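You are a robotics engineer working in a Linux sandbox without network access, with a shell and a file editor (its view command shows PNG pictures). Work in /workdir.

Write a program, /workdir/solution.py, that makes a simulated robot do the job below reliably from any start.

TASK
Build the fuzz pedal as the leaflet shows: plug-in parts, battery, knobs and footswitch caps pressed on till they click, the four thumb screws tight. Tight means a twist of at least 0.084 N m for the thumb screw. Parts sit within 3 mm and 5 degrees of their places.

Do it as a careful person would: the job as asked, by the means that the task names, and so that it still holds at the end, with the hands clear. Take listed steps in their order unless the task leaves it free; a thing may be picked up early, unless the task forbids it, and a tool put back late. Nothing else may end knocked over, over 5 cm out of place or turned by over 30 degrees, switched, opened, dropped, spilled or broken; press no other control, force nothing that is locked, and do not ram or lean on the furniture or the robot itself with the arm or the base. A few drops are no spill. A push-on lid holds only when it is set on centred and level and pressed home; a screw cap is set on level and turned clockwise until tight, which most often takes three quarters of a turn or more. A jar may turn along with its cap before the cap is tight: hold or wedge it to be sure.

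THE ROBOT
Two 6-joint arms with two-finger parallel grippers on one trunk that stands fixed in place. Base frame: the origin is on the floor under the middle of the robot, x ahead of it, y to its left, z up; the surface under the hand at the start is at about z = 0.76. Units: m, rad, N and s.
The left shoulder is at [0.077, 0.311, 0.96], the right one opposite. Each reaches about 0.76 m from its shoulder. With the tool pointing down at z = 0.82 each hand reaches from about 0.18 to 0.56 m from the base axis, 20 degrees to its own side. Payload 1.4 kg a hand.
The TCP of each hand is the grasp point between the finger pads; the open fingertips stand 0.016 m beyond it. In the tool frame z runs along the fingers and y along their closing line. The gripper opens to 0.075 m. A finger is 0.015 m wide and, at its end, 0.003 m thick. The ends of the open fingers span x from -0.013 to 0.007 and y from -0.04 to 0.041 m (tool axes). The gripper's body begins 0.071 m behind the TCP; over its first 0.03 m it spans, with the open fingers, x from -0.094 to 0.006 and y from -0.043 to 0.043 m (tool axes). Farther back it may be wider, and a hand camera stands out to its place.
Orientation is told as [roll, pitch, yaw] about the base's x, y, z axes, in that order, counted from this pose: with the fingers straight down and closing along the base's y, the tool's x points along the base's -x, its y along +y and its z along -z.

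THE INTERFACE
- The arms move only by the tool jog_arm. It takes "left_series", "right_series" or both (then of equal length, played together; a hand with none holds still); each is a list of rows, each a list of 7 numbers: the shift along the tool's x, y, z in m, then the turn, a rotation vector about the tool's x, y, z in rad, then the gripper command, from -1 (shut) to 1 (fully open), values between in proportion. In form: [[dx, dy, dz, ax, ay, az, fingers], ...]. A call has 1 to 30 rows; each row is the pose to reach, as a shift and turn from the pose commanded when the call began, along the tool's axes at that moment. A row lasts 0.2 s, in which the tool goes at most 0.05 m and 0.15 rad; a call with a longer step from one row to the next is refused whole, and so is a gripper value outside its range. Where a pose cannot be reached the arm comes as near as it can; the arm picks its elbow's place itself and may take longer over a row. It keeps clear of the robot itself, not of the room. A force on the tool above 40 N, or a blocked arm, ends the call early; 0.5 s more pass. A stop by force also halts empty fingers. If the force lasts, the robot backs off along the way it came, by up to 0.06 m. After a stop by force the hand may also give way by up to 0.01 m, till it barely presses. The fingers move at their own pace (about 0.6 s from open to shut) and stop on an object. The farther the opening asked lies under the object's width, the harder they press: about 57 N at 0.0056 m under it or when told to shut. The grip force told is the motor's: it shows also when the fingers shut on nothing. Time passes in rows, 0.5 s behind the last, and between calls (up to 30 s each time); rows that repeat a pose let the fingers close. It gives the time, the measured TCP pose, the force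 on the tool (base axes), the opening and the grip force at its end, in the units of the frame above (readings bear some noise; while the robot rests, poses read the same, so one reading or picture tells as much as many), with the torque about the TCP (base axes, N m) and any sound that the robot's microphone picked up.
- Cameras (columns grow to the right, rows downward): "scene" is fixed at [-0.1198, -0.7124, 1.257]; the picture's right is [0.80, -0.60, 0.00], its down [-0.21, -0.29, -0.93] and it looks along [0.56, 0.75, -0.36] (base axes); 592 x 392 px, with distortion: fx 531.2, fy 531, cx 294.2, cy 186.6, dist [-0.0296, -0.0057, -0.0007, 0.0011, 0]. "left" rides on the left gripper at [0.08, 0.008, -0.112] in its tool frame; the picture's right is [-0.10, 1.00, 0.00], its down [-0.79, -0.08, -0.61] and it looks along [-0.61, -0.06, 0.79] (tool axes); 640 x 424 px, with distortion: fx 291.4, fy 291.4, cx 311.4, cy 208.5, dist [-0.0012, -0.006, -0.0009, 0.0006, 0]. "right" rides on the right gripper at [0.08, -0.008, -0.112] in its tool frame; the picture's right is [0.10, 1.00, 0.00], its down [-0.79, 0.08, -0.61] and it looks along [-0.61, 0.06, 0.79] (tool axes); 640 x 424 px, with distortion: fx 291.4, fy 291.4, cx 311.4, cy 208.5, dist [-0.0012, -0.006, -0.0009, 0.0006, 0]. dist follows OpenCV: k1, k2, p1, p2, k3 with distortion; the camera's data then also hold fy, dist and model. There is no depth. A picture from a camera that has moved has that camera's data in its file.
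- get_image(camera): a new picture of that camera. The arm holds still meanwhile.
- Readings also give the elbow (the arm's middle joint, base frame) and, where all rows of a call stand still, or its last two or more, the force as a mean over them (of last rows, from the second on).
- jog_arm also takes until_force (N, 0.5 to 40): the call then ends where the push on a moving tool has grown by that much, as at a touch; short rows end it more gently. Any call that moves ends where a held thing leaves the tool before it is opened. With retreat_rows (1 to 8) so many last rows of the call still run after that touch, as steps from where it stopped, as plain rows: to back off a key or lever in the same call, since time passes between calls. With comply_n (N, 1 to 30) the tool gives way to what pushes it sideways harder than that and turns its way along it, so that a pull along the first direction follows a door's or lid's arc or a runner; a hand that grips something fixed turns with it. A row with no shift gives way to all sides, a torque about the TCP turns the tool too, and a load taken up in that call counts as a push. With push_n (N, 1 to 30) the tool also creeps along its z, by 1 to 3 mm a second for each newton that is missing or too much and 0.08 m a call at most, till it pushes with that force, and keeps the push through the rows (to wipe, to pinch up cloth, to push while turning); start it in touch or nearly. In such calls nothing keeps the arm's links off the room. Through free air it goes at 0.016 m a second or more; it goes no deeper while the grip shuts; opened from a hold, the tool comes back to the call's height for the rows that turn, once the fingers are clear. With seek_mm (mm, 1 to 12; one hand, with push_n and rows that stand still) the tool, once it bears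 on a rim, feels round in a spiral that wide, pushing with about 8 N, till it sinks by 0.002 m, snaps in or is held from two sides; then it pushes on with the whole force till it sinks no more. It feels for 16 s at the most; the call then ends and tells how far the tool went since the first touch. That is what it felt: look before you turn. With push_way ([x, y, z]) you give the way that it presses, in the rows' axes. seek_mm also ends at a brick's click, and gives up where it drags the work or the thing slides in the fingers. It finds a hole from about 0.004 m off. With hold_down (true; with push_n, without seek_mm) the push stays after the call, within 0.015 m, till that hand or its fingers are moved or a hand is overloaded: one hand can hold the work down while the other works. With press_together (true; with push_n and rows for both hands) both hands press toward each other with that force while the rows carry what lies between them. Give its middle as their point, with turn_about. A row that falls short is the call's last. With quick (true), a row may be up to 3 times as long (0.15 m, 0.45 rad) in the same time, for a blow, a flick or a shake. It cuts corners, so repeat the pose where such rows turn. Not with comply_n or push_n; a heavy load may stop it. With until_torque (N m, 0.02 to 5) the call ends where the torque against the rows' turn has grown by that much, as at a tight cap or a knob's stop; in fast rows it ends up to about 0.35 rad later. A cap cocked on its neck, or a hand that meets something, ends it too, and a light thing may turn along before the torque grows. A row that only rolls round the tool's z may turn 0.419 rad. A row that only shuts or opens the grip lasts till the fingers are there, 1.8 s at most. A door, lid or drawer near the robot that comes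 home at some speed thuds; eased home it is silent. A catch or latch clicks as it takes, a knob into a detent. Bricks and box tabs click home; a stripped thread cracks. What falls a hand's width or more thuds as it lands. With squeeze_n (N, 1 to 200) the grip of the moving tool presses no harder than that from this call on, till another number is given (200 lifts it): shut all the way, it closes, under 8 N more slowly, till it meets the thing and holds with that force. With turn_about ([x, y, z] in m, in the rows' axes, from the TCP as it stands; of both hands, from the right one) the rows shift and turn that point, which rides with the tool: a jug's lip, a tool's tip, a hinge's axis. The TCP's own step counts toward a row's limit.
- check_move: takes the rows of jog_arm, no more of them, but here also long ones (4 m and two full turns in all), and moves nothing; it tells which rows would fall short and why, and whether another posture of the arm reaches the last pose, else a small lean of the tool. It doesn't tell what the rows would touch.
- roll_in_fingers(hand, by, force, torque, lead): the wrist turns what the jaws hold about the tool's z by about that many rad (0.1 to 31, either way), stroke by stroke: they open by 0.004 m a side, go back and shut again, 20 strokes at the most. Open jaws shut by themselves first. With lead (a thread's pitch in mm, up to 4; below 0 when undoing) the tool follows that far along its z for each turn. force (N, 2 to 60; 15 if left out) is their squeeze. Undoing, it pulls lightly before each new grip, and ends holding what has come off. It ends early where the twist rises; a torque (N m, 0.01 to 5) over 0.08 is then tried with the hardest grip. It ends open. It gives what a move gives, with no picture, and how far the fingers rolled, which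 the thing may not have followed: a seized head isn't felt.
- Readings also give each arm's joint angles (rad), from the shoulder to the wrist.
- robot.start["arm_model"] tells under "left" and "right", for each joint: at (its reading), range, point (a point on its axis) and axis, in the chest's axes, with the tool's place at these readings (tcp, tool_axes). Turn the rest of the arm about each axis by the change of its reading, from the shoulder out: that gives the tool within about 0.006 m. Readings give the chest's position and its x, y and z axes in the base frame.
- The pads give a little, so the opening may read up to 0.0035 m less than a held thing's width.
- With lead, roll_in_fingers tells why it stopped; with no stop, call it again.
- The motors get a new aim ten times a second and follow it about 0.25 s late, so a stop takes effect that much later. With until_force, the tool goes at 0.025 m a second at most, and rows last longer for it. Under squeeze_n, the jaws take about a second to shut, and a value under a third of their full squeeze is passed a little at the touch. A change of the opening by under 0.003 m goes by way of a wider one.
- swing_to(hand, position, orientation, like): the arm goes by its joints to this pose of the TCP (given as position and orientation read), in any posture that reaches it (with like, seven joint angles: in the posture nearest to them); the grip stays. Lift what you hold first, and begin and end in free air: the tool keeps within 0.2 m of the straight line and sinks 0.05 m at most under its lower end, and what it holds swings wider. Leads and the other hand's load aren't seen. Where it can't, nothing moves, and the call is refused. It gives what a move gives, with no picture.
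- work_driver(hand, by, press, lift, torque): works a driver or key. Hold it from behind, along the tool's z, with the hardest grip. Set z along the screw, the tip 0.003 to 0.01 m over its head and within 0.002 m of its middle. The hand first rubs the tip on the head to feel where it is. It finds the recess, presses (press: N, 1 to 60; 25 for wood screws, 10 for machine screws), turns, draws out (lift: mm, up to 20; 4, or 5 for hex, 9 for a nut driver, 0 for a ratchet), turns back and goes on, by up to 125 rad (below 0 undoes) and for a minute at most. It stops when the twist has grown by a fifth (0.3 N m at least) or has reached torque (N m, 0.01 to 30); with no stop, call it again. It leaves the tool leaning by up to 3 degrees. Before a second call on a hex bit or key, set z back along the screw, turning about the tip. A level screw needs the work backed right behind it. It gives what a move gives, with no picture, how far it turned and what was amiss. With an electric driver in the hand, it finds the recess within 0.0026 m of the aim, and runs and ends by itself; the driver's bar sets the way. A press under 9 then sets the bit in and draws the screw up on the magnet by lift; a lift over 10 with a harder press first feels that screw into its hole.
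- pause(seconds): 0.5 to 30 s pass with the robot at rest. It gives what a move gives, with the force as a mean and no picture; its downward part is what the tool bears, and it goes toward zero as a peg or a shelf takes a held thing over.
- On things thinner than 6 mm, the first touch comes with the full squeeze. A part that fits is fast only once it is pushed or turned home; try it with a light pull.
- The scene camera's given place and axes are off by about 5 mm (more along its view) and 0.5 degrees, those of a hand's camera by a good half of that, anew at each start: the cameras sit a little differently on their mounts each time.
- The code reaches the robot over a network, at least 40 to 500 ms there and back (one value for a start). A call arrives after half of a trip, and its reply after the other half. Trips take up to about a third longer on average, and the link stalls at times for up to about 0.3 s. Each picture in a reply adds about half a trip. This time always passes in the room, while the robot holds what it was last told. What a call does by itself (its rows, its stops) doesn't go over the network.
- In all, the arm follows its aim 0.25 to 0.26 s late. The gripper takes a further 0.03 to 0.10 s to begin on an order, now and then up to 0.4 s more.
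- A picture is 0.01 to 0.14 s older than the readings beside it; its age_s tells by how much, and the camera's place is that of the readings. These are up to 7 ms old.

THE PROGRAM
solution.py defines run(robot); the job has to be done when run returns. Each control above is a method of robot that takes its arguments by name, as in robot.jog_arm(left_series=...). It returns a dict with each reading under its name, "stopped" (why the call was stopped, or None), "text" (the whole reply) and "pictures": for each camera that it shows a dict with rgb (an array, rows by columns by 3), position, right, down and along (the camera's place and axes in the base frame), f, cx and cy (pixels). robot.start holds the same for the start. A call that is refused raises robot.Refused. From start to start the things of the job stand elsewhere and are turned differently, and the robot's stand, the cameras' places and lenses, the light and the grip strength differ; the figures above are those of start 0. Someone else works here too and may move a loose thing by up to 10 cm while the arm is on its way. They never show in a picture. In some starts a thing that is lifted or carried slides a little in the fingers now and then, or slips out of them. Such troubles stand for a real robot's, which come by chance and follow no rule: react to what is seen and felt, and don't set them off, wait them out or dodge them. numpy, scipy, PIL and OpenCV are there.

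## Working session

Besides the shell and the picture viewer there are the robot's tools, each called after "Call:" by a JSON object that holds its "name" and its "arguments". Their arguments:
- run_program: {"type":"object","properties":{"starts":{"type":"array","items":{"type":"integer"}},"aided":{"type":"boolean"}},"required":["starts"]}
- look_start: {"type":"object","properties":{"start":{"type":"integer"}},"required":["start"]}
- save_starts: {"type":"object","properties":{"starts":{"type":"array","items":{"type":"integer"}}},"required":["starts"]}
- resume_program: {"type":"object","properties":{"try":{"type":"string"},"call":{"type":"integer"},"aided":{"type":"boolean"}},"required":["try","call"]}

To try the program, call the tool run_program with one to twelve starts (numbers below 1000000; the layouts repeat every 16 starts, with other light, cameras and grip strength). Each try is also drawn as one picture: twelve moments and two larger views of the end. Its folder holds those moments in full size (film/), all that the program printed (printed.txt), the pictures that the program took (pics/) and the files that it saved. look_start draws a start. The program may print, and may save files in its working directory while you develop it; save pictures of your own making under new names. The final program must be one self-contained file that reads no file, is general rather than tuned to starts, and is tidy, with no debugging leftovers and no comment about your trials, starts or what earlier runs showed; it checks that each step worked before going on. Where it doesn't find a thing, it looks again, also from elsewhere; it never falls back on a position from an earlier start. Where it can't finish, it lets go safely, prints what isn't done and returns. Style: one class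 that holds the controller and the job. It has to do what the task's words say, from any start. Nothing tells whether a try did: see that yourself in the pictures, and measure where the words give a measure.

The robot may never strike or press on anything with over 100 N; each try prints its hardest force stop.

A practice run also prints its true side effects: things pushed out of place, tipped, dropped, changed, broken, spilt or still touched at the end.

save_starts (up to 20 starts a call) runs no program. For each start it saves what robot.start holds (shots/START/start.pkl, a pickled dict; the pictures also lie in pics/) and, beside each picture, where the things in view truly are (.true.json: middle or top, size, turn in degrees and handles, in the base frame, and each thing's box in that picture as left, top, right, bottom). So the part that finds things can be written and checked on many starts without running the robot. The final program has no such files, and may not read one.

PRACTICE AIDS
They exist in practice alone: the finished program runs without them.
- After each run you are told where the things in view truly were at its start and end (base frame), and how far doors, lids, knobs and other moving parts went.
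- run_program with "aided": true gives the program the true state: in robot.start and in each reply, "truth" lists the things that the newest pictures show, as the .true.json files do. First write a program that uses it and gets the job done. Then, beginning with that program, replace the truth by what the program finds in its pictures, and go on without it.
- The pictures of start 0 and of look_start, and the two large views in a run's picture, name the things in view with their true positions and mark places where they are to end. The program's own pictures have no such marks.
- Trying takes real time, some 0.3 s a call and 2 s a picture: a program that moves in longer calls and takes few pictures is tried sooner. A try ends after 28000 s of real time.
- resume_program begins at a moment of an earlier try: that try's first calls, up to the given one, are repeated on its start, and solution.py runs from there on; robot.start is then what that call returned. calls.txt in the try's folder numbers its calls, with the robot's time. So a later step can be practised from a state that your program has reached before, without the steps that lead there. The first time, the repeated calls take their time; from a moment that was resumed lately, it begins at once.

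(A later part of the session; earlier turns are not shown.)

```bash
cd /workdir; cat src/b_sight.py src/c_kit.py
```

```text
# ---------------------------------------------------------------- pictures

def make_view(picture):
    """A picture without lens distortion, with the camera's pose as it was read and a field of edge directions."""
    matrix = np.array([[picture["f"], 0, picture["cx"]], [0, picture.get("fy", picture["f"]), picture["cy"]], [0, 0, 1]])
    rgb = cv2.undistort(np.ascontiguousarray(picture["rgb"]), matrix, np.array(picture.get("dist", [0.0] * 5), float))
    rgb = cv2.GaussianBlur(rgb.astype(np.float32), (0, 0), 0.6)
    down, across = np.gradient(np.sqrt(rgb + 8), axis=(0, 1))
    strongest = cv2.dilate((across ** 2 + down ** 2).sum(2), np.ones((3, 3)))[..., None]
    field = np.dstack([(across ** 2 - down ** 2).sum(2), 2 * (across * down).sum(2)]) / (strongest + 0.01)
    field = cv2.GaussianBlur(1.5 * field, (0, 0), 0.7)
    axes = turn(turn_of(np.array([picture["right"], picture["down"], picture["along"]]).T))
    return Record(name="view", rgb=rgb, fields={0: field}, focal=np.diag(matrix)[:2], centre=matrix[:2, 2],
                  size=np.array(rgb.shape[1::-1]), read=frame(picture["position"], axes))


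def edge_field(view, blur):
    level = min((0, 1.5, 3, 6), key=lambda each: abs(each - blur))
    if level not in view.fields:
        view.fields[level] = cv2.GaussianBlur(view.fields[0], (0, 0), level) * np.float32(1 + level / 4)
    return view.fields[level]


def project(view, points):
    local = (np.asarray(points) - view.pose[:3, 3]) @ view.pose[:3, :3]
    return local[..., :2] / np.maximum(local[..., 2:], 1e-3) * view.focal + view.centre


def inside(view, pixels, margin=4):
    return ((pixels > margin) & (pixels < view.size - 1 - margin)).all(-1)


def sample(image, pixels):
    """The image's values at the pixels, which come as an array of rows by columns by 2."""
    return cv2.remap(image, np.clip(pixels, -9, 9999).astype(np.float32), None, cv2.INTER_LINEAR)


def painted(view, shape, pose):
    """For each pixel the number of the shape's solid that it shows, or 0."""
    labels = np.zeros(view.size[::-1], np.uint8)
    solids = [apply(pose, corners) - view.pose[:3, 3] for corners in shape.corners]
    for index in np.argsort([-np.linalg.norm(points.mean(0)) for points in solids]):
        if (solids[index] @ view.pose[:3, 2]).min() > 0.005:
            outline = cv2.convexHull((project(view, solids[index] + view.pose[:3, 3]) * 8).astype(np.int32))
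            cv2.fillConvexPoly(labels, outline, int(index) + 1, shift=3)
    return labels


def silhouette(view, shape, pose, grow, colour=None):
    """A mask of the pixels that the shape's solids cover, or those of them that have this colour."""
    part = Record(corners=[corners for corners, each in zip(shape.corners, shape.colours) if colour in (None, each)])
    return cv2.dilate(painted(view, part, pose), np.ones((2 * grow + 1,) * 2, np.uint8)) > 0


def tint(view, colour):
    """How surely each pixel has this colour, from 0 to 1."""
    if colour not in view.tints:
        logs = np.log(view.rgb + 8)
        hue = np.dstack([logs[..., 0] - logs[..., 1], logs[..., 2] - logs[..., 1]])
        if colour in HUES:
            wanted, least, width = np.array(HUES[colour][:2]), *HUES[colour][2:]
            along = hue @ wanted / (wanted @ wanted)
            stray = hue @ (unit(wanted)[::-1] * [1, -1]) / np.maximum(along, 0.6) / width
            sureness = ramp(along, least - 0.15, least + 0.15) * np.exp(-0.5 * stray ** 4)
        else:
            grey = view.rgb.mean(2)
            around = cv2.medianBlur(grey[::4, ::4].astype(np.uint8), 11 if colour == "silver" else 21)
            light = np.log((grey + 8) / (cv2.resize(around, tuple(view.size)) + 8.0))
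            rough = cv2.morphologyEx(light, cv2.MORPH_GRADIENT, np.ones((5, 5))) * ramp(light, -0.6, -0.3)
            thin = cv2.blur(cv2.morphologyEx(light, cv2.MORPH_TOPHAT, np.ones((9, 9))), (3, 3))
            sureness = {"black": ramp(-light, 0.25, 0.6), "cream": ramp(light, 0.25, 0.55), "pins": ramp(thin, 0.08, 0.35),
                        "silver": ramp(light, 0.06, 0.3), "sheen": ramp(np.maximum(light, rough), 0.1, 0.35)}[colour]
            sureness *= 1 - ramp(np.linalg.norm(hue, axis=2), 0.22, 0.42)
        view.tints[colour] = sureness.astype(np.float32)
    return view.tints[colour]


def seen_marks(view, shape, pose, blockers, bold=False, margin=4, index=None):
    """The shape's marks in sight, or those on its long edges: places, pixels and normals in the picture."""
    eye = view.pose[:3, 3]
    sight = unit(shape.points - apply(inverse(pose), eye))
    points = apply(pose, shape.points + unit(sight[:, [1, 0, 2]] * [-1, 1, 0]) * shape.radii[:, None])
    if index is None:
        index = np.nonzero(inside(view, project(view, points), margin) & ((points - eye) @ view.pose[:3, 2] > 0.02)
                           & (np.abs((sight * shape.ways).sum(1)) < 0.98) & (shape.bold | (not bold)))[0]
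        for other, other_pose, grown in [(shape, pose, -0.3 * MM), *blockers]:
            back = inverse(other_pose)
            index = index[~hidden_by(other, apply(back, points[index]), apply(back, eye), grown)]
    pixels, ahead = project(view, [points[index], points[index] + shape.ways[index] @ pose[:3, :3].T * MM])
    return Record(view=view, index=index, points=points[index], pixels=pixels, normals=unit((ahead - pixels)[:, ::-1] * [1, -1]))


def lone_share(marks):
    """How much of a stretch of edge each mark has to itself in the picture."""
    return 1 / np.exp(-np.square(marks.pixels[:, None] - marks.pixels).sum(2) / 9).sum(1)


def mark_jacobian(marks, origin):
    """Pixels that each mark moves along its normal per step of its shape about the origin."""
    view = marks.view
    local = (marks.points - view.pose[:3, 3]) @ view.pose[:3, :3]
    flat = marks.normals * view.focal / local[:, 2:]
    push = np.c_[flat, -(flat * local[:, :2]).sum(1) / local[:, 2]] @ view.pose[:3, :3].T
    return np.c_[push, np.cross(marks.points - origin, push)]


def edge_agreement(marks, origin, steps, blur):
    """For each step of the shape and each mark, how well an edge runs there: 1 at best, 0 by chance."""
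    view, (x, y) = marks.view, marks.normals.T
    moves = np.concatenate([np.broadcast_to(np.eye(3)[:, None], (3, len(x), 3)),
                            np.cross(np.eye(3)[:, None], marks.points - origin), [marks.points - view.pose[:3, 3]]])
    lens = view.pose[:3, :3] @ np.array([[view.focal[0], 0, 0], [0, view.focal[1], 0], [*view.centre, 1]])
    steps = np.c_[steps, np.ones(len(steps))].astype(np.float32)
    u, v, depth = (steps @ (moves @ column).astype(np.float32) for column in lens.T)
    depth = np.maximum(depth, 0.01)
    found = cv2.remap(edge_field(view, blur), u / depth, v / depth, cv2.INTER_LINEAR)
    return found[..., 0] * (x * x - y * y).astype(np.float32) + found[..., 1] * (2 * x * y).astype(np.float32)


def nearest_edges(marks, spread):
    """For each mark the colour edge that best fits it: its offset in pixels and its weight."""
    steps = np.arange(-int(6 * spread) - 3, int(6 * spread) + 4) / 2
    spots = marks.pixels[:, None] + steps[None, :, None] * marks.normals[:, None]
    colours = sum(sample(marks.view.rgb, spots + side * marks.normals[:, None, ::-1] * [1, -1]) for side in (-1, 0, 1)) / 3
    change = np.linalg.norm(colours[:, 2:] - colours[:, :-2], axis=2) / np.sqrt(colours.mean(axis=(1, 2))[:, None] + 8)
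    before, here, after = change[:, :-2], change[:, 1:-1], change[:, 2:]
    peak = (here > before) & (here >= after) & (here > 0.22)
    places = steps[2:-2] + np.where(peak, (before - after) / np.minimum(4 * (before + after - 2 * here), -1e-6), 0)
    merit = np.where(peak, here / (here + 0.7), 0) * np.exp(-0.5 * (places / spread) ** 2)
    best = (np.arange(len(merit)), merit.argmax(1))
    return places[best], merit[best]


def match(sights, shape, start, covariance):
    """Fits a shape to the edges in the sights (pairs of view and blockers), from a pose known that well."""
    def look(bold=False):
        return [marks for marks in (seen_marks(view, shape, pose, blockers, bold) for view, blockers in sights)
                if len(marks.index) > 2]

    def jacobian():
        return np.vstack([mark_jacobian(marks, pose[:3, 3]) for marks in seen])

    pose, prior = start, np.linalg.inv(covariance)
    seen, spread, random = look(), covariance, np.random.default_rng(0)
    for attempt in range(9):
        play = np.sqrt(((jacobian() @ spread) * jacobian()).sum(1).mean()) if seen else 0
        if play < 0.9:
            break
        seen = play > 3 and look(bold=True) or look()
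        steps = random.normal(size=(int(min(300 * play, 2500)), 6)) @ np.linalg.cholesky(spread).T
        steps[0] = 0
        away = steps + step_between(start, pose)
        scores = sum(edge_agreement(marks, pose[:3, 3], steps, play / 3).sum(1) for marks in seen)
        best = steps[np.argsort(((away @ prior) * away).sum(1) / 2 - scores)[:12]]
        pose, spread = nudged(pose, best[0]), spread * 0.12 + (best - best[0]).T @ (best - best[0]) / 30
    for spread in (1.3, 1.0, 0.8, 0.7, None):
        seen = look() if spread in (1.3, 0.7) else [seen_marks(marks.view, shape, pose, [], index=marks.index) for marks in seen]
        if not seen:
            return Record(pose=pose, count=0, support=0.0, merit=0.0)
        rows = jacobian()
        offsets, weights = np.hstack([nearest_edges(marks, spread or 0.7) for marks in seen])
        information, pull = rows.T @ (rows * weights[:, None]) / 0.3, rows.T @ (weights * offsets) / 0.3
        if spread:
            pose = nudged(pose, np.linalg.solve(information + prior, pull - prior @ step_between(start, pose)))
    agreement = np.hstack([edge_agreement(marks, pose[:3, 3], np.zeros((1, 6)), 0)[0] for marks in seen])
    return Record(pose=pose, information=information, pull=pull, count=len(agreement), support=agreement.mean(),
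                  merit=(agreement - 0.2) @ np.hstack([lone_share(marks) for marks in seen]))


# ---------------------------------------------------------------- the kit and the gripper, in mm
# In a thing's own frame x points away from the builder and z up, as it stands in the finished pedal.

@functools.lru_cache(maxsize=64)
def gripper_shape(opening):
    parts = block(-42, 0, 52, opening / 2 + 32, -71, -57) + block(-44, 0, 52, 45, -125, -71)
    for side in (-1, 1):
        def at(x, out, z):
            return x, side * (opening / 2 + out), z

        levels = [[at(x, out, z) for x in (far, 7.1) for out in (0, thick)]
                  for far, thick, z in ((-5, 2.8, FINGER_END), (-25.5, 7.5, -12.6), (-60, 26, -57))]
        parts += solid(levels[0] + levels[1]) + solid(levels[1] + levels[2])
        parts += path(at(-26.6, 0, -14), at(-5, 0, 14.4), at(7.1, 0, 14.3), at(7.1, 2.73, 14.3),
                      at(7.1, 7.45, -12.55), at(7.1, 17.24, -36), spacing=2.0)
    return make_shape(parts)


def lattice(corners, spacing):
    """Points all over the faces of a solid with eight corners."""
    corners = corners.reshape(2, 2, 2, 3)
    counts = [int(np.linalg.norm(np.diff(corners, axis=axis), axis=-1).max() / spacing) + 2 for axis in range(3)]
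    shares = np.array(list(itertools.product(*(np.linspace(0, 1, count) for count in counts))))
    shares = shares[(shares % 1 == 0).any(1)]
    return np.einsum("ni,nj,nk,ijkl->nl", *(np.c_[1 - share, share] for share in shares.T), corners)


def camera_shape():
    return make_shape(block(0, 0, 24, 24, -27, 3))


def tray_parts():
    return block(0, 0, 105, 95.2, -26, 0) + rect(0, 0, 100.2, 90.3, 0) + rect(0, 0, 105, 95.2, -1.1)


def parts_tray_shape():
    parts = tray_parts() + box(-73.5, 0, 6.8, 11.5, 0, 5.4) + box(-24.5, -48, 6.8, 11.5, 0, 5.4)
    for side in (-1, 1):
        parts += cylinder(-73.5, side * 34, 5.7, 0, 5.4) + cylinder(-73.5, side * 68, 5.7, 0, 5.4)
        parts += block(56, side * 30, 36, 4, 0, 10)
    return make_shape(parts)


def enclosure_shape():
    parts = block(0, 0, 59, 72.5, 0, 5) + rect(0, 0, 59, 72.5, 35) + rect(0, 0, 59, 72.5, 2)
    for a in (-1, 1):
        parts += block(a * 57.5, 0, 1.5, 72.5, 0, 35) + block(0, a * 71, 59, 1.5, 0, 35)
        parts += line((a * 56, -59.5, 35), (a * 56, 59.5, 35)) + line((-46, a * 69.5, 35), (46, a * 69.5, 35))
        for b in (-1, 1):
            parts += block(a * 52.5, b * 66, 6.5, 6.5, 0, 35) + circle(a * 51, b * 64.5, 2.2, 35)
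            parts += path((a * 56, b * 59.5, 35), (a * 46, b * 59.5, 35), (a * 46, b * 69.5, 35))
            parts += line((a * 59, b * 72.5, 2), (a * 59, b * 72.5, 35), 5)
        parts += cylinder(-7.3, a * 46.3, 3.2, 5, 8.7, "gold") + cylinder(46.4, a * 46.3, 3.2, 5, 8.7, "gold")
        parts += cylinder(-7.3, a * 46.3, 1.6, 8.7, 18, foot=False)
        parts += block(-36.5 + a * 15.1, 0, 1.1, 28.1, 5, 10, "black") + block(-36.5, a * 27, 16.2, 1.1, 5, 10, "black")
    return make_shape(parts + rect(-36.5, 0, 16.2, 28.1, 10) + rect(-36.5, 0, 16.2, 28.1, 5))


def board_shape():
    parts = box(0, 0, 33, 52.2, -1.6, 0, "green", foot=False) + circle(-26.3, 46, 2.2, 0) + circle(-26.3, -46, 2.2, 0)
    for x in (0.7, -22.3):
        parts += box(x, 0, 5.9, 10.4, 0, 5.4, "black")
        parts += cylinder(x, 31, 5.5, 0, 5.5, "black") + cylinder(x, -31, 5.5, 0, 5.5, "black")
    for y in (-36, 0, 36):
        parts += box(22.6, y, 5.7, 5.7, 0, 11, "silver") + cylinder(22.6, y, 2.9, 11, 39.7, "silver", foot=False)
    return make_shape(parts)


def panel_shape():
    parts = box(0, 0, 59.3, 72.7, -2, 0, "purple", foot=False) + box(0, 0, 2, 29.7, 0, 20)
    for side in (-1, 1):
        parts += circle(51, side * 64.5, 2.5, 0) + circle(-51, side * 64.5, 2.5, 0) + circle(41, side * 36, 4.4, 0)
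        parts += cylinder(-29.8, side * 42.1, 4.6, 2.5, 16.4, foot=False) + peg(-29.8, side * 42.1, 7, 0, 2.5)
        parts += block(-29.8, side * 42.1, 6, 6, -13, -2)
    return make_shape(parts + circle(41, 0, 4.4, 0))


def make_shapes():
    def can(radius, height, colour):
        return make_shape(cylinder(0, 0, radius, 5.6, height, colour) + cylinder(0, 0, 2.8, 0, 5.6))

    def brick(height, colour, pins=()):
        return make_shape(box(0, 0, 5.35, 9.85, 5.7, height, colour) + box(0, 0, 3.7, 8.2, 0, 5.7)
                          + [part for x in pins for part in block(x, 0, 0.1, 6.9, 1, 5.3, "pins")])

    battery = (block(0, 7.45, 12.7, 16.85, 0, 17, "black") + block(0, -14.9, 12.7, 5.5, 0, 17, "gold")
               + box(0, 1.95, 12.7, 22.35, 0, 17)[1:] + block(0, -22.4, 10, 2.1, 5, 12)
               + path((12.7, -9.4, 0), (12.7, -9.4, 17), (-12.7, -9.4, 17), (-12.7, -9.4, 0), (12.7, -9.4, 0)))
    return {"table": make_shape(block(0, 0, 900, 900, -40, 0)), "camera": camera_shape(),
            "parts tray": parts_tray_shape(), "panel tray": make_shape(tray_parts()),
            "enclosure": enclosure_shape(), "board": board_shape(), "panel": panel_shape(),
            "capacitor": can(5.3, 18.1, "blue"), "transistor": can(4.75, 13.9, "silver"),
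            "chip": brick(11.2, "black", (-3.7, 3.7)), "relay": brick(17.2, "orange"), "battery": make_shape(battery),
            "screw": make_shape(cylinder(0, 0, 6.3, 9.6, 18.1, "gold") + cylinder(0, 0, 2, 0, 9.6)),
            "knob": make_shape(cylinder(0, 0, 10.6, 0, 17.3, "cream", top_radius=9.0)),
            "cap": make_shape(cylinder(0, 0, 11.2, 0, 11, "red", top_radius=9.6))}


@functools.cache
def resting_turns(name):
    """The ways in which a thing may stand or lie, the upright ones first."""
    def around(tilt, count, period=360):
        return [about_z(yaw) @ turn(np.array(tilt) * DEG) for yaw in np.arange(count) * period / count * DEG]

    if name == "battery":
        return around((0, 0, 0), 36)
    if name in ("chip", "relay"):
        return (around((0, 0, 0), 12, 180) + around((0, 70 if name == "chip" else 90, 0), 20)
                + around((90, 0, 0), 20) + around((180, 0, 0), 10, 180))
    return around((0, 0, 0), 1) + around((0, 90, 0), 20) + around((180, 0, 0), 1)


# Where a thing is pinched: the middle and half size of a box (no half width makes it round) and the closing axes.
HANDLES = {
    "enclosure": [((-57.5, 0, 27), (1.5, 4, 8), "x"), ((-25, 71, 27), (4, 1.5, 8), "y"), ((-25, -71, 27), (4, 1.5, 8), "y")],
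    "board": [((22.6, 0, 5.5), (5.7, 5.7, 5.5), "xy")], "panel": [((0, 0, 10), (2, 29.7, 10), "xy")],
    "battery": [((0, 0.9, 8.5), (12.7, 23.4, 8.5), "xy")],
    "chip": [((0, 0, 8.45), (5.35, 9.85, 2.75), "xy")], "relay": [((0, 0, 11.45), (5.35, 9.85, 5.75), "xy")],
    "capacitor": [((0, 0, 11.85), (0, 5.3, 6.25), "")], "transistor": [((0, 0, 9.75), (0, 4.75, 4.15), "")],
    "screw": [((0, 0, 13.85), (0, 6.3, 4.25), "")], "knob": [((0, 0, 8.6), (0, 10.2, 8.6), "")],
    "cap": [((0, 0, 5.5), (0, 10.8, 5.5), "")]}


@functools.cache
def grips_for(name):
    """The tool's poses in the thing's frame that pinch a handle, each with its width, firmness and middle of contact."""
    poses, widths, firmness, contacts = [], [], [], []
    most = 60 if name in DECKS else 120
    for middle, half, axes in HANDLES[name]:
        yaws = {"": np.arange(0, 360, 15), "x": (90, 270), "y": (0, 180), "xy": (0, 90, 180, 270)}[axes]
        for yaw in yaws:
            across, width = half[1::-1] if axes and yaw % 180 else half[:2]
            face = np.array(list(itertools.product(np.linspace(-across, across, 13 if axes else 1), [0],
                                                   np.linspace(-half[2], half[2], 25))))
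            leans, us, zs = np.reshape(np.meshgrid(np.arange(-most, most + 1, 7.5), (-4, -2, 0, 2, 4),
                                                   np.arange(-half[2], half[2] + 4, max(half[2] / 4.5, 0.7))), (3, -1))
            rotations = leaning(0 * leans, leans * DEG)
            origins = np.c_[us, 0 * us, zs] - rotations @ (2, 0, FINGER_END - 4)
            x, _, z = np.moveaxis((face - origins[:, None]) @ rotations, -1, 0)
            touching = (z < FINGER_END - 0.8) & (z > -10) & (x < 6.4) & (x > np.maximum(-12, 0.7 * (z - FINGER_END) - 4.3))
            weights = touching / (touching.sum(1, keepdims=True) + 1e-9)
            centres = weights @ face
            spreads = np.sqrt((weights * np.square(face - centres[:, None]).sum(2)).sum(1))
            good = spreads > 1.0
            place = frame(np.array(middle) * MM, about_z(yaw * DEG))
            poses.append(place @ frame(origins[good] * MM, rotations[good]))
            widths.append(np.full(good.sum(), 2 * width * MM))
            firmness.append((np.minimum(spreads / 3, 1.2) - np.abs(centres[:, 0]) / 8)[good])
            contacts.append(apply(place, centres[good] * MM))
    return Record(poses=np.vstack(poses), widths=np.hstack(widths), firmness=np.hstack(firmness), contacts=np.vstack(contacts))


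def least_support(thing):
    """The share of a thing's edges that a picture must bear out."""
    return 0.5 if "tray" in thing.name else 0.37
```

```bash
cd /workdir; cat src/d_belief.py src/e_find.py
```

```text
class Setback(Exception):
    """A step did not work out."""


class PedalBuilder:
    """Keeps one estimate of the arms' errors and of every thing's pose, and does the job with it."""

    def __init__(self, robot):
        self.robot = robot
        self.shapes = make_shapes()
        self.estimate, self.covariance = np.zeros(0), np.zeros((0, 0))
        self.things, self.views, self.hands = [], [], []
        self.left, self.right = self.add_hand("left"), self.add_hand("right")
        self.table = self.add("table")
        self.put(self.table, None, frame((0.45, 0, TABLE_HEIGHT)), doubt(0.01, 3, 0.08, 0.01))
        self.note(robot.start)

    # ------------------------------------------------------------ the estimate
    # A thing's pose is kept relative to its parent: the table, another thing or a hand.

    def new_slot(self, size):
        self.estimate = np.r_[self.estimate, np.zeros(size)]
        self.covariance = np.pad(self.covariance, (0, size))
        return slice(len(self.estimate) - size, len(self.estimate))

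    def add(self, name):
        thing = Record(name=name, shape=self.shapes[name], slot=self.new_slot(6), parent=None, pose=None)
        self.things.append(thing)
        return thing

    def add_hand(self, side):
        """A hand's share of the estimate: its joints' offsets, their slack and their sag under load."""
        start = self.robot.start
        arm, tool = make_arm(start, side), self.read_pose(start, side)
        hand = Record(name="hand", side=side, arm=arm, slot=self.new_slot(18), parent=None, command=tool,
                      joints=joints_for(arm, tool), trail=joints_for(arm, tool), opening=WIDEST,
                      lead=np.outer([-1, 1], JOINT_FRICTION + JOINT_PLAY),
                      mount=inverse(tool) @ make_view(start["pictures"][side]).read, held=None, adrift=False)
        self.estimate[hand.slot][12:] = JOINT_SAG
        self.covariance[hand.slot, hand.slot] = np.diag(np.square([*JOINT_OFFSET, *JOINT_SLACK, *JOINT_SAG_DOUBT]))
        self.hands.append(hand)
        self.refresh()
        hand.camera = self.add("camera")
        self.put(hand.camera, hand, hand.pose @ hand.mount, doubt(2.7, 2.7, 0.22, 0.22))
        return hand

    @staticmethod
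    def read_pose(reply, side):
        return frame(reply[side + "_position"], Rotation.from_euler("xyz", reply[side + "_orientation"]).as_matrix() @ TOOL_DOWN)

    def note(self, reply):
        for hand in self.hands:
            hand.width, hand.force = reply[hand.side + "_width"], np.array(reply[hand.side + "_ft_force"])
            hand.motors = [float(angle) for angle in reply[hand.side + "_joint angles"]]
            hand.shape = gripper_shape(round(hand.width / MM * 5) / 5)
            self.note_pose(hand, self.read_pose(reply, hand.side))

    def note_pose(self, hand, read):
        """Takes a new reading of the tool; what was known of the slack fades as the joints move."""
        hand.read = read
        joints = np.clip(hand.trail, *joints_for(hand.arm, read) + np.outer([-1, 1], JOINT_PLAY))
        moved = np.abs(joints - hand.joints)
        kept = np.exp(-moved / 0.15)
        offsets, slack = hand.slot.start + np.arange(12).reshape(2, 6)
        self.estimate[slack] *= kept
        self.covariance[slack] *= kept[:, None]
        self.covariance[:, slack] *= kept
        self.covariance[slack, slack] += (1 - kept ** 2) * JOINT_SLACK ** 2
        self.covariance[offsets, offsets] += moved * 0.0004 ** 2
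        hand.joints = hand.trail = joints
        self.refresh()

    def joint_errors(self, hand, true):
        """How the hand's share of the estimate adds up to its joints' errors in this posture."""
        return np.hstack([np.eye(6), np.eye(6), np.diag(gravity_loads(hand.arm, true))])

    def refresh(self):
        for hand in self.hands:
            share = self.estimate[hand.slot]
            hand.errors = self.joint_errors(hand, hand.joints + share[:6])
            hand.true = hand.joints + hand.errors @ share
            hand.pose = tool_pose(hand.arm, hand.true)

        def refresh_children(parent):
            for thing in self.things + self.views:
                if thing.parent is parent and thing.pose is not None:
                    thing.local = nudged(frame(thing.pivot), self.estimate[thing.slot]) @ shifted(thing.anchor, -thing.pivot)
                    thing.pose = thing.local if parent is None else parent.pose @ thing.local
                    refresh_children(thing)

        for root in (None, *self.hands):
            refresh_children(root)

    def dependence(self, thing, point):
        """How a frame that rides on the thing at this point depends on the estimate."""
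        rows = np.zeros((6, len(self.estimate)))
        while thing is not None:
            if thing.name == "hand":
                rows[:, thing.slot] = arm_jacobian(thing.arm, thing.true, point) @ thing.errors
            else:
                base = np.eye(4) if thing.parent is None else thing.parent.pose
                rows[:, thing.slot] = carried(point - apply(base, thing.pivot), base[:3, :3])
            thing = thing.parent
        return rows

    def relation(self, thing, other):
        return self.dependence(thing, thing.pose[:3, 3]) - self.dependence(other, thing.pose[:3, 3])

    def put(self, thing, parent, pose, covariance, pivot=(0, 0, 0)):
        """Sets a thing's pose afresh, known that well about the pivot and along its parent's axes."""
        self.estimate[thing.slot] = self.covariance[thing.slot] = self.covariance[:, thing.slot] = 0
        self.covariance[thing.slot, thing.slot] = covariance
        thing.parent, thing.pose = parent, pose
        thing.anchor = pose if parent is None else inverse(parent.pose) @ pose
        thing.pivot = apply(thing.anchor, pivot)
        self.refresh()

    def attach(self, thing, parent, like=None):
        """Lets a thing ride on a new parent from where it is, or from where `like` is."""
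        like = like or thing
        rows = carried(axes=np.eye(3) if parent is None else parent.pose[:3, :3]).T @ self.relation(like, parent)
        cross = rows @ self.covariance
        own = cross @ rows.T
        self.put(thing, parent, like.pose, own)
        cross[:, thing.slot] = own
        self.covariance[thing.slot], self.covariance[:, thing.slot] = cross, cross.T

    def loosen(self, thing, covariance):
        lever = carried(thing.pivot - thing.local[:3, 3])
        self.covariance[thing.slot, thing.slot] += lever @ covariance @ lever.T

    def absorb(self, thing, other, relative, information, pull=np.zeros(6)):
        """Takes in that the thing has this pose relative to the other, known that well along the other's axes."""
        before = self.estimate.copy()
        for attempt in range(4):
            rows = carried(axes=other.pose[:3, :3]).T @ self.relation(thing, other)
            miss = step_between(inverse(other.pose) @ thing.pose, relative)
            cross = self.covariance @ rows.T
            gain = cross @ np.linalg.inv(np.eye(6) + information @ rows @ cross)
            after = before + gain @ (information @ (miss + rows @ (self.estimate - before)) + pull)
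            change, self.estimate = np.abs(after - self.estimate).max(), after
            self.refresh()
            if change < 0.01:
                break
        self.covariance -= gain @ information @ cross.T
        self.covariance = (self.covariance + self.covariance.T) / 2
        for hand in self.hands:
            offsets = hand.slot.start + np.arange(6)
            self.covariance[offsets, offsets] += np.square(0.05 * (self.estimate - before)[offsets]).sum()
        for each in self.things + self.views:
            if each.pose is not None:
                each.anchor, self.estimate[each.slot] = each.local, 0

    # ------------------------------------------------------------ seeing

    def known(self, *names):
        return [thing for thing in self.things if thing.pose is not None and thing.name in names]

    def others(self, *left_out):
        return [thing for thing in self.things if thing.pose is not None and thing.name not in ("table", "camera")
                and not any(thing is each for each in left_out)]

    def blockers(self, view, thing, point):
        """What may hide the thing, if it is near this point; the gripper stands as it did in the view."""
        found = [] if thing.name == "hand" else [(view.gripper, view.pose @ view.tool, 0.7 * MM)]
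        sight = view.pose[:3, 3] - point
        for other in self.others(thing):
            away = apply(other.pose, other.shape.middle) - point
            near = np.linalg.norm(away - sight * np.clip(away @ sight / (sight @ sight), 0, 1))
            if near < other.shape.reach + thing.shape.reach and (view is self.views[-1] or other.parent.name != "hand"):
                found.append((other.shape, other.pose, 0.0))
        return found

    def look(self, hand, *things):
        """Takes a picture and fits the fingers, the large things and the named ones to it."""
        view = make_view(self.robot.get_image(camera=hand.side)["pictures"][hand.side])
        self.note_pose(hand, view.read @ inverse(hand.mount))
        view.slot = self.views.pop(0).slot if len(self.views) >= VIEWS_KEPT else self.new_slot(6)
        view.hand, view.gripper, view.tints, view.fits = hand, hand.shape, {}, {}
        self.attach(view, None, like=hand.camera)
        self.views.append(view)
        if hand.held is None and hand.width > 10 * MM:
            self.measure(view, hand)
        view.tool = inverse(view.pose) @ hand.pose
        for thing in self.known(*LANDMARKS):
            if thing.parent.name != "hand" and not any(thing is each for each in things):
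                if np.linalg.norm(thing.pose[:3, 3] - view.pose[:3, 3]) < 0.36 and self.spread(thing, view) < 8 * MM:
                    self.measure(view, thing)
        return all([self.measure(view, thing) for thing in things])

    def spread(self, thing, other):
        """How poorly the thing's place is known relative to the other."""
        rows = self.relation(thing, other)[:3]
        return np.sqrt(np.trace(rows @ self.covariance @ rows.T) / 2)

    def measure(self, view, thing):
        """Fits the thing to the view's edges and, if they bear it out, takes the result in."""
        rows = self.relation(thing, view)
        covariance = rows @ self.covariance @ rows.T + doubt(0.15, 0.15, 0.08, 0.08)
        sights = [(view, self.blockers(view, thing, thing.pose[:3, 3]))]
        fit = match(sights, thing.shape, thing.pose, 1.5 * covariance)
        if fit.count < (40 if thing.name in LANDMARKS else 14):
            return False
        if fit.support < least_support(thing) + 0.13:
            wider = match(sights, thing.shape, thing.pose, 4 * covariance + doubt(2, 1.5, 0.5, 1))
            fit = wider if wider.merit > fit.merit + 0.07 * fit.count else fit
        step = step_between(thing.pose, fit.pose)
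        fit.surprise = np.sqrt(step @ np.linalg.solve(covariance, step))
        view.fits[id(thing)] = fit
        if fit.support < least_support(thing) + 0.1 * (fit.surprise > 4.5):
            return False
        if fit.surprise > 4.5:
            step = carried(axes=thing.parent.pose[:3, :3]).T @ step
            self.loosen(thing, np.outer(step, step) / 8)
        self.take_in(view, thing, fit)
        return True

    def take_in(self, view, thing, fit):
        """Takes in a fit, but trusts it no further than edges can be placed in a picture."""
        sight = apply(fit.pose, thing.shape.middle) - view.pose[:3, 3]
        pixel = np.linalg.norm(sight) / view.focal[0]
        floor = np.diag(np.repeat([0.15 * pixel, 0.4 * pixel / thing.shape.reach], 3) ** 2)
        floor[:3, :3] += np.outer(sight, sight) * ((0.2 * pixel / thing.shape.reach) ** 2 + 0.005 ** 2)
        damping = np.linalg.inv(np.eye(6) + fit.information @ floor)
        axes = carried(axes=view.pose[:3, :3])
        self.absorb(thing, view, inverse(view.pose) @ fit.pose, axes.T @ damping @ fit.information @ axes,
                    axes.T @ damping @ fit.pull)

    # ------------------------------------------------------------ finding

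    def ground(self, points, thing=None):
        """The height of the table, tray, floor or plate that lies under each point."""
        heights = np.full(len(points), self.table.pose[2, 3])
        for deck in self.known(*DECKS):
            if deck is not thing and deck.parent.name != "hand":
                top = deck.shape.corners[0].max(0)
                local = apply(inverse(deck.pose), np.c_[points[:, :2], heights * 0 + deck.pose[2, 3]])
                over = (np.abs(local[:, :2]) < top[:2] + MM).all(1)
                heights[over] = np.maximum(heights[over], deck.pose[2, 3] + top[2] - local[over, 2])
        return heights

    def free_tints(self, view, thing):
        """The thing's colours in the view, but for what the gripper and known things account for."""
        hidden = silhouette(view, view.gripper, view.pose @ view.tool, 4)
        tints, any_tint = {}, 0
        for colour in dict.fromkeys(filter(None, thing.shape.colours[:1 if thing.name in DECKS else None])):
            free = ~hidden
            for other in self.others(thing):
                if colour == "silver" and "tray" not in other.name:
                    free &= ~silhouette(view, other.shape, other.pose, 3)
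                elif colour in other.shape.colours:
                    free &= ~silhouette(view, other.shape, other.pose, 2, colour)
            tints[colour] = tint(view, colour) * free
            any_tint += tint(view, "sheen" if colour == "silver" else colour) * free * (colour != "pins")
        return Record(view=view, hidden=hidden, tints=tints, any_tint=any_tint)

    def spots(self, thing, pictures, middle, half, count):
        """The places in an area where the views agree most on the thing's colour."""
        xs, ys = (np.arange(-each, each, 2 * MM) + centre for centre, each in zip(middle, half))
        grid = np.stack(np.meshgrid(xs, ys, [0.0], indexing="ij"), -1)[:, :, 0]
        ground = self.ground(grid.reshape(-1, 3), thing).reshape(grid.shape[:2])
        size, votes = thing.shape.reach / (2 * MM), []
        for rise in (5 * MM, thing.shape.high[2] - 3 * MM):
            grid[..., 2] = ground + rise
            total, voters = np.zeros((2, *grid.shape[:2]), np.float32)
            for picture in pictures:
                pixels = project(picture.view, grid)
                free = sample((~picture.hidden).astype(np.float32), pixels)
                total += free * np.log(sample(cv2.blur(picture.any_tint, (3, 3)), pixels) + 0.1)
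                voters += free
            votes.append(cv2.GaussianBlur(np.exp((total - 0.7) / (voters + 0.3)), (0, 0), size / 3))
        grid[..., 2] = ground + 7 * MM
        votes = np.maximum(*votes)
        peaks = (votes == cv2.dilate(votes, np.ones((int(size) // 2 * 2 + 1,) * 2))) & (votes > 0.13)
        return grid[peaks][np.argsort(-votes[peaks])[:count]]

    def rough_poses(self, thing, pictures, sights, spot, slack):
        """The likeliest of the ways in which the thing may rest near the spot, upright and otherwise."""
        shape = thing.shape
        steps = np.array([(x, y, z, 0, 0, 0) for x, y in itertools.product(np.arange(-slack, slack + MM / 2, MM), repeat=2)
                          for z in (-0.7 * MM, 0.7 * MM, 4 * MM)])
        coloured = [(colour, corners * 0.7 + corners.mean(0) * 0.3)
                    for colour, corners in zip(shape.colours[:2], shape.corners) if colour]
        rated = []
        for rotation in resting_turns(thing.name):
            pose = frame(spot - rotation @ np.vstack([corners for _, corners in coloured]).mean(0), rotation)
            pose[2, 3] += self.ground(spot[None], thing)[0] - apply(pose, shape.skin)[:, 2].min()
            scores = -np.abs(steps[:, 2]) / MM * 0.5
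            for picture, (view, blockers) in zip(pictures, sights):
                marks = seen_marks(view, shape, pose, blockers)
                if len(marks.index) > 5:
                    scores = scores + (edge_agreement(marks, spot, steps, 1.5 * (thing.name == "battery")) - 0.15) @ lone_share(marks)
                    for colour, corners in coloured:
                        pixels = project(view, apply(pose, corners) + steps[:, None, :3])
                        scores = scores + (sample(picture.tints[colour], pixels).mean(1) - 0.3) * len(marks.index) / 5
            rated.append((-scores.max(), nudged(pose, steps[scores.argmax()])))
        poses = [pose for _, pose in sorted(rated, key=lambda pair: pair[0])]
        return [pose for pose in poses if pose[2, 2] > 0.99][:2] + [pose for pose in poses[:5] if pose[2, 2] < 0.99][:3]

    @staticmethod
    def colour_merit(thing, pose, pictures):
        """How well the pose covers the thing's colours and nothing else, and the share that has them."""
        merit, area, tinted = 0.0, 1e-6, 0.0
        for picture in pictures:
            scale = picture.view.focal[0] / np.linalg.norm(pose[:3, 3] - picture.view.pose[:3, 3]) * thing.shape.reach
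            labels = painted(picture.view, thing.shape, pose)
            ring = (cv2.dilate(labels, np.ones((13, 13))) > 0) & (cv2.dilate(labels, np.ones((3, 3))) == 0)
            for number, colour in enumerate(thing.shape.colours, 1):
                if colour is None or not ring.any():
                    continue
                covered = picture.tints[colour][(labels == number) & ~picture.hidden]
                least, most, weight = COLOUR_WORTH.get(colour, (0.3, 0.9, 1))
                least = max(least, tint(picture.view, colour)[ring].mean())
                worth = (np.minimum(covered, most) - least).sum() * weight
                merit += worth / scale ** 2 * len(thing.shape.points) / 4
                area, tinted = area + len(covered), tinted + covered.sum()
        return merit, tinted / area

    def candidates(self, thing, views, middle, half):
        """Poses in the area at which the views show the thing, the best first."""
        pictures = [self.free_tints(view, thing) for view in views]
        found = []
        for spot in self.spots(thing, pictures, middle, half, 9 if thing.name in ("transistor", "chip") else 4):
            near = [picture for picture in pictures if inside(picture.view, project(picture.view, spot), 12)]
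            near = sorted(near, key=lambda picture: np.linalg.norm(spot - picture.view.pose[:3, 3])
                          + picture.hidden[tuple(project(picture.view, spot).astype(int)[::-1])])[:5]
            if not near:
                continue
            sights = [(picture.view, self.blockers(picture.view, thing, spot)) for picture in near]
            for pose in self.rough_poses(thing, near, sights, spot, (9 if thing.name in ("chip", "battery") else 6) * MM):
                resting = apply(pose, thing.shape.skin)[:, 2].min() < self.ground(spot[None], thing)[0] + MM
                for covariance in [doubt(0.8, 1.2, 7, 7)] + [doubt(0.6, 0.5, 0.7, 6)] * int(resting):
                    fit = match(sights, thing.shape, pose, covariance)
                    merit, fit.tinted = self.colour_merit(thing, fit.pose, near)
                    fit.merit = (fit.merit + merit + self.likeliness(thing, fit.pose)) / np.sqrt(len(near))
                    fit.doubt = covariance
                    if fit.count > 14:
                        found.append(fit)
        return sorted(found, key=lambda fit: -fit.merit)

    def likeliness(self, thing, pose):
        """A bonus for a pose in which the thing would stay at rest, and a fine for one within other things."""
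        points = apply(pose, thing.shape.skin)
        height = (points[:, 2] - self.ground(points, thing)).min()
        askew = min(np.linalg.norm(np.abs(pose[2, :3]) - np.abs(rotation[2])) for rotation in resting_turns(thing.name))
        gaps = [gap_between(other.shape, other.pose, thing.shape, pose, 2 * MM) for other in self.others(thing)
                if other.name not in DECKS]
        propped = min(gaps, default=1) < 2 * MM or any(
            clearance(tray.shape, apply(inverse(tray.pose), points[points[:, 2] > tray.pose[2, 3] + 3 * MM]), 2 * MM) < 2 * MM
            for tray in self.known("parts tray"))
        loose = max(ramp(abs(height), MM, 3 * MM), ramp(askew, 3 * DEG, 9 * DEG))
        return UPRIGHT_BONUS * ((tilt_of(pose) < 25 * DEG) - loose * (1 if propped else 3)
                                - 20 * ramp(-min([height, *gaps]), 1.5 * MM, 3.5 * MM))

    def find_outline(self, thing, view, middle, half, yaws):
        """Finds one of the large things, which all lie level, by its outline."""
        level = frame((*middle, self.table.pose[2, 3] + DECKS[thing.name]))
        rows = self.dependence(view, level[:3, 3]) - self.dependence(self.table, level[:3, 3])
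        spreads = np.sqrt(np.diag(rows @ self.covariance @ rows.T))
        plate = thing.shape.colours[0] is not None
        rough = spreads[2] > 4 * MM
        xs, ys = (np.arange(-each, each + MM, 5 * MM) for each in half)
        steps = np.array([(x, y, z, 0, 0, 0) for x in xs for y in ys for z in ((-0.025, 0, 0.025) if rough else (0,))])
        picture = self.free_tints(view, thing) if plate else None
        rated = []
        for yaw in yaws:
            pose = level @ frame(rotation=about_z(yaw))
            marks = seen_marks(view, thing.shape, pose, [], bold=True, margin=-200)
            if len(marks.index):
                scores = edge_agreement(marks, pose[:3, 3], steps, 6 if rough else 3).sum(1)
                for share, worth in ((0.85, 1), (1.2, -1)) * plate:
                    pixels = project(view, apply(pose, thing.shape.points[marks.index[::3]] * share) + steps[:, None, :3])
                    scores += sample(picture.any_tint, pixels).sum(1) * worth * 2
                rated += [(scores[index], nudged(pose, steps[index])) for index in np.argsort(-scores)[:2]]
        covariance = doubt(4, spreads[2] / MM * 0.7 + 0.7 + 3 * plate, spreads[3:5].max() / DEG + 0.2 + plate, 3.5)
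        fits = [match([(view, self.blockers(view, thing, pose[:3, 3]))], thing.shape, pose, covariance)
                for _, pose in sorted(rated, key=lambda pair: -pair[0])[:10 if plate else 5]]
        fit = max(fits, key=lambda each: each.merit, default=None)
        if fit is None or fit.count < 60 or fit.support < least_support(thing) + 0.03:
            return False
        self.put(thing, self.table, frame((*fit.pose[:2, 3], level[2, 3]), about_z(yaw_of(fit.pose))),
                 doubt(100, 0.7, 0.2, 20) if plate else doubt(100, 0.3, 0.05, 20))
        if thing.name not in LANDMARKS:
            fit.information, fit.pull = fit.information / 20, fit.pull / 20
        self.take_in(view, thing, fit)
        view.fits[id(thing)] = fit
        return True
```

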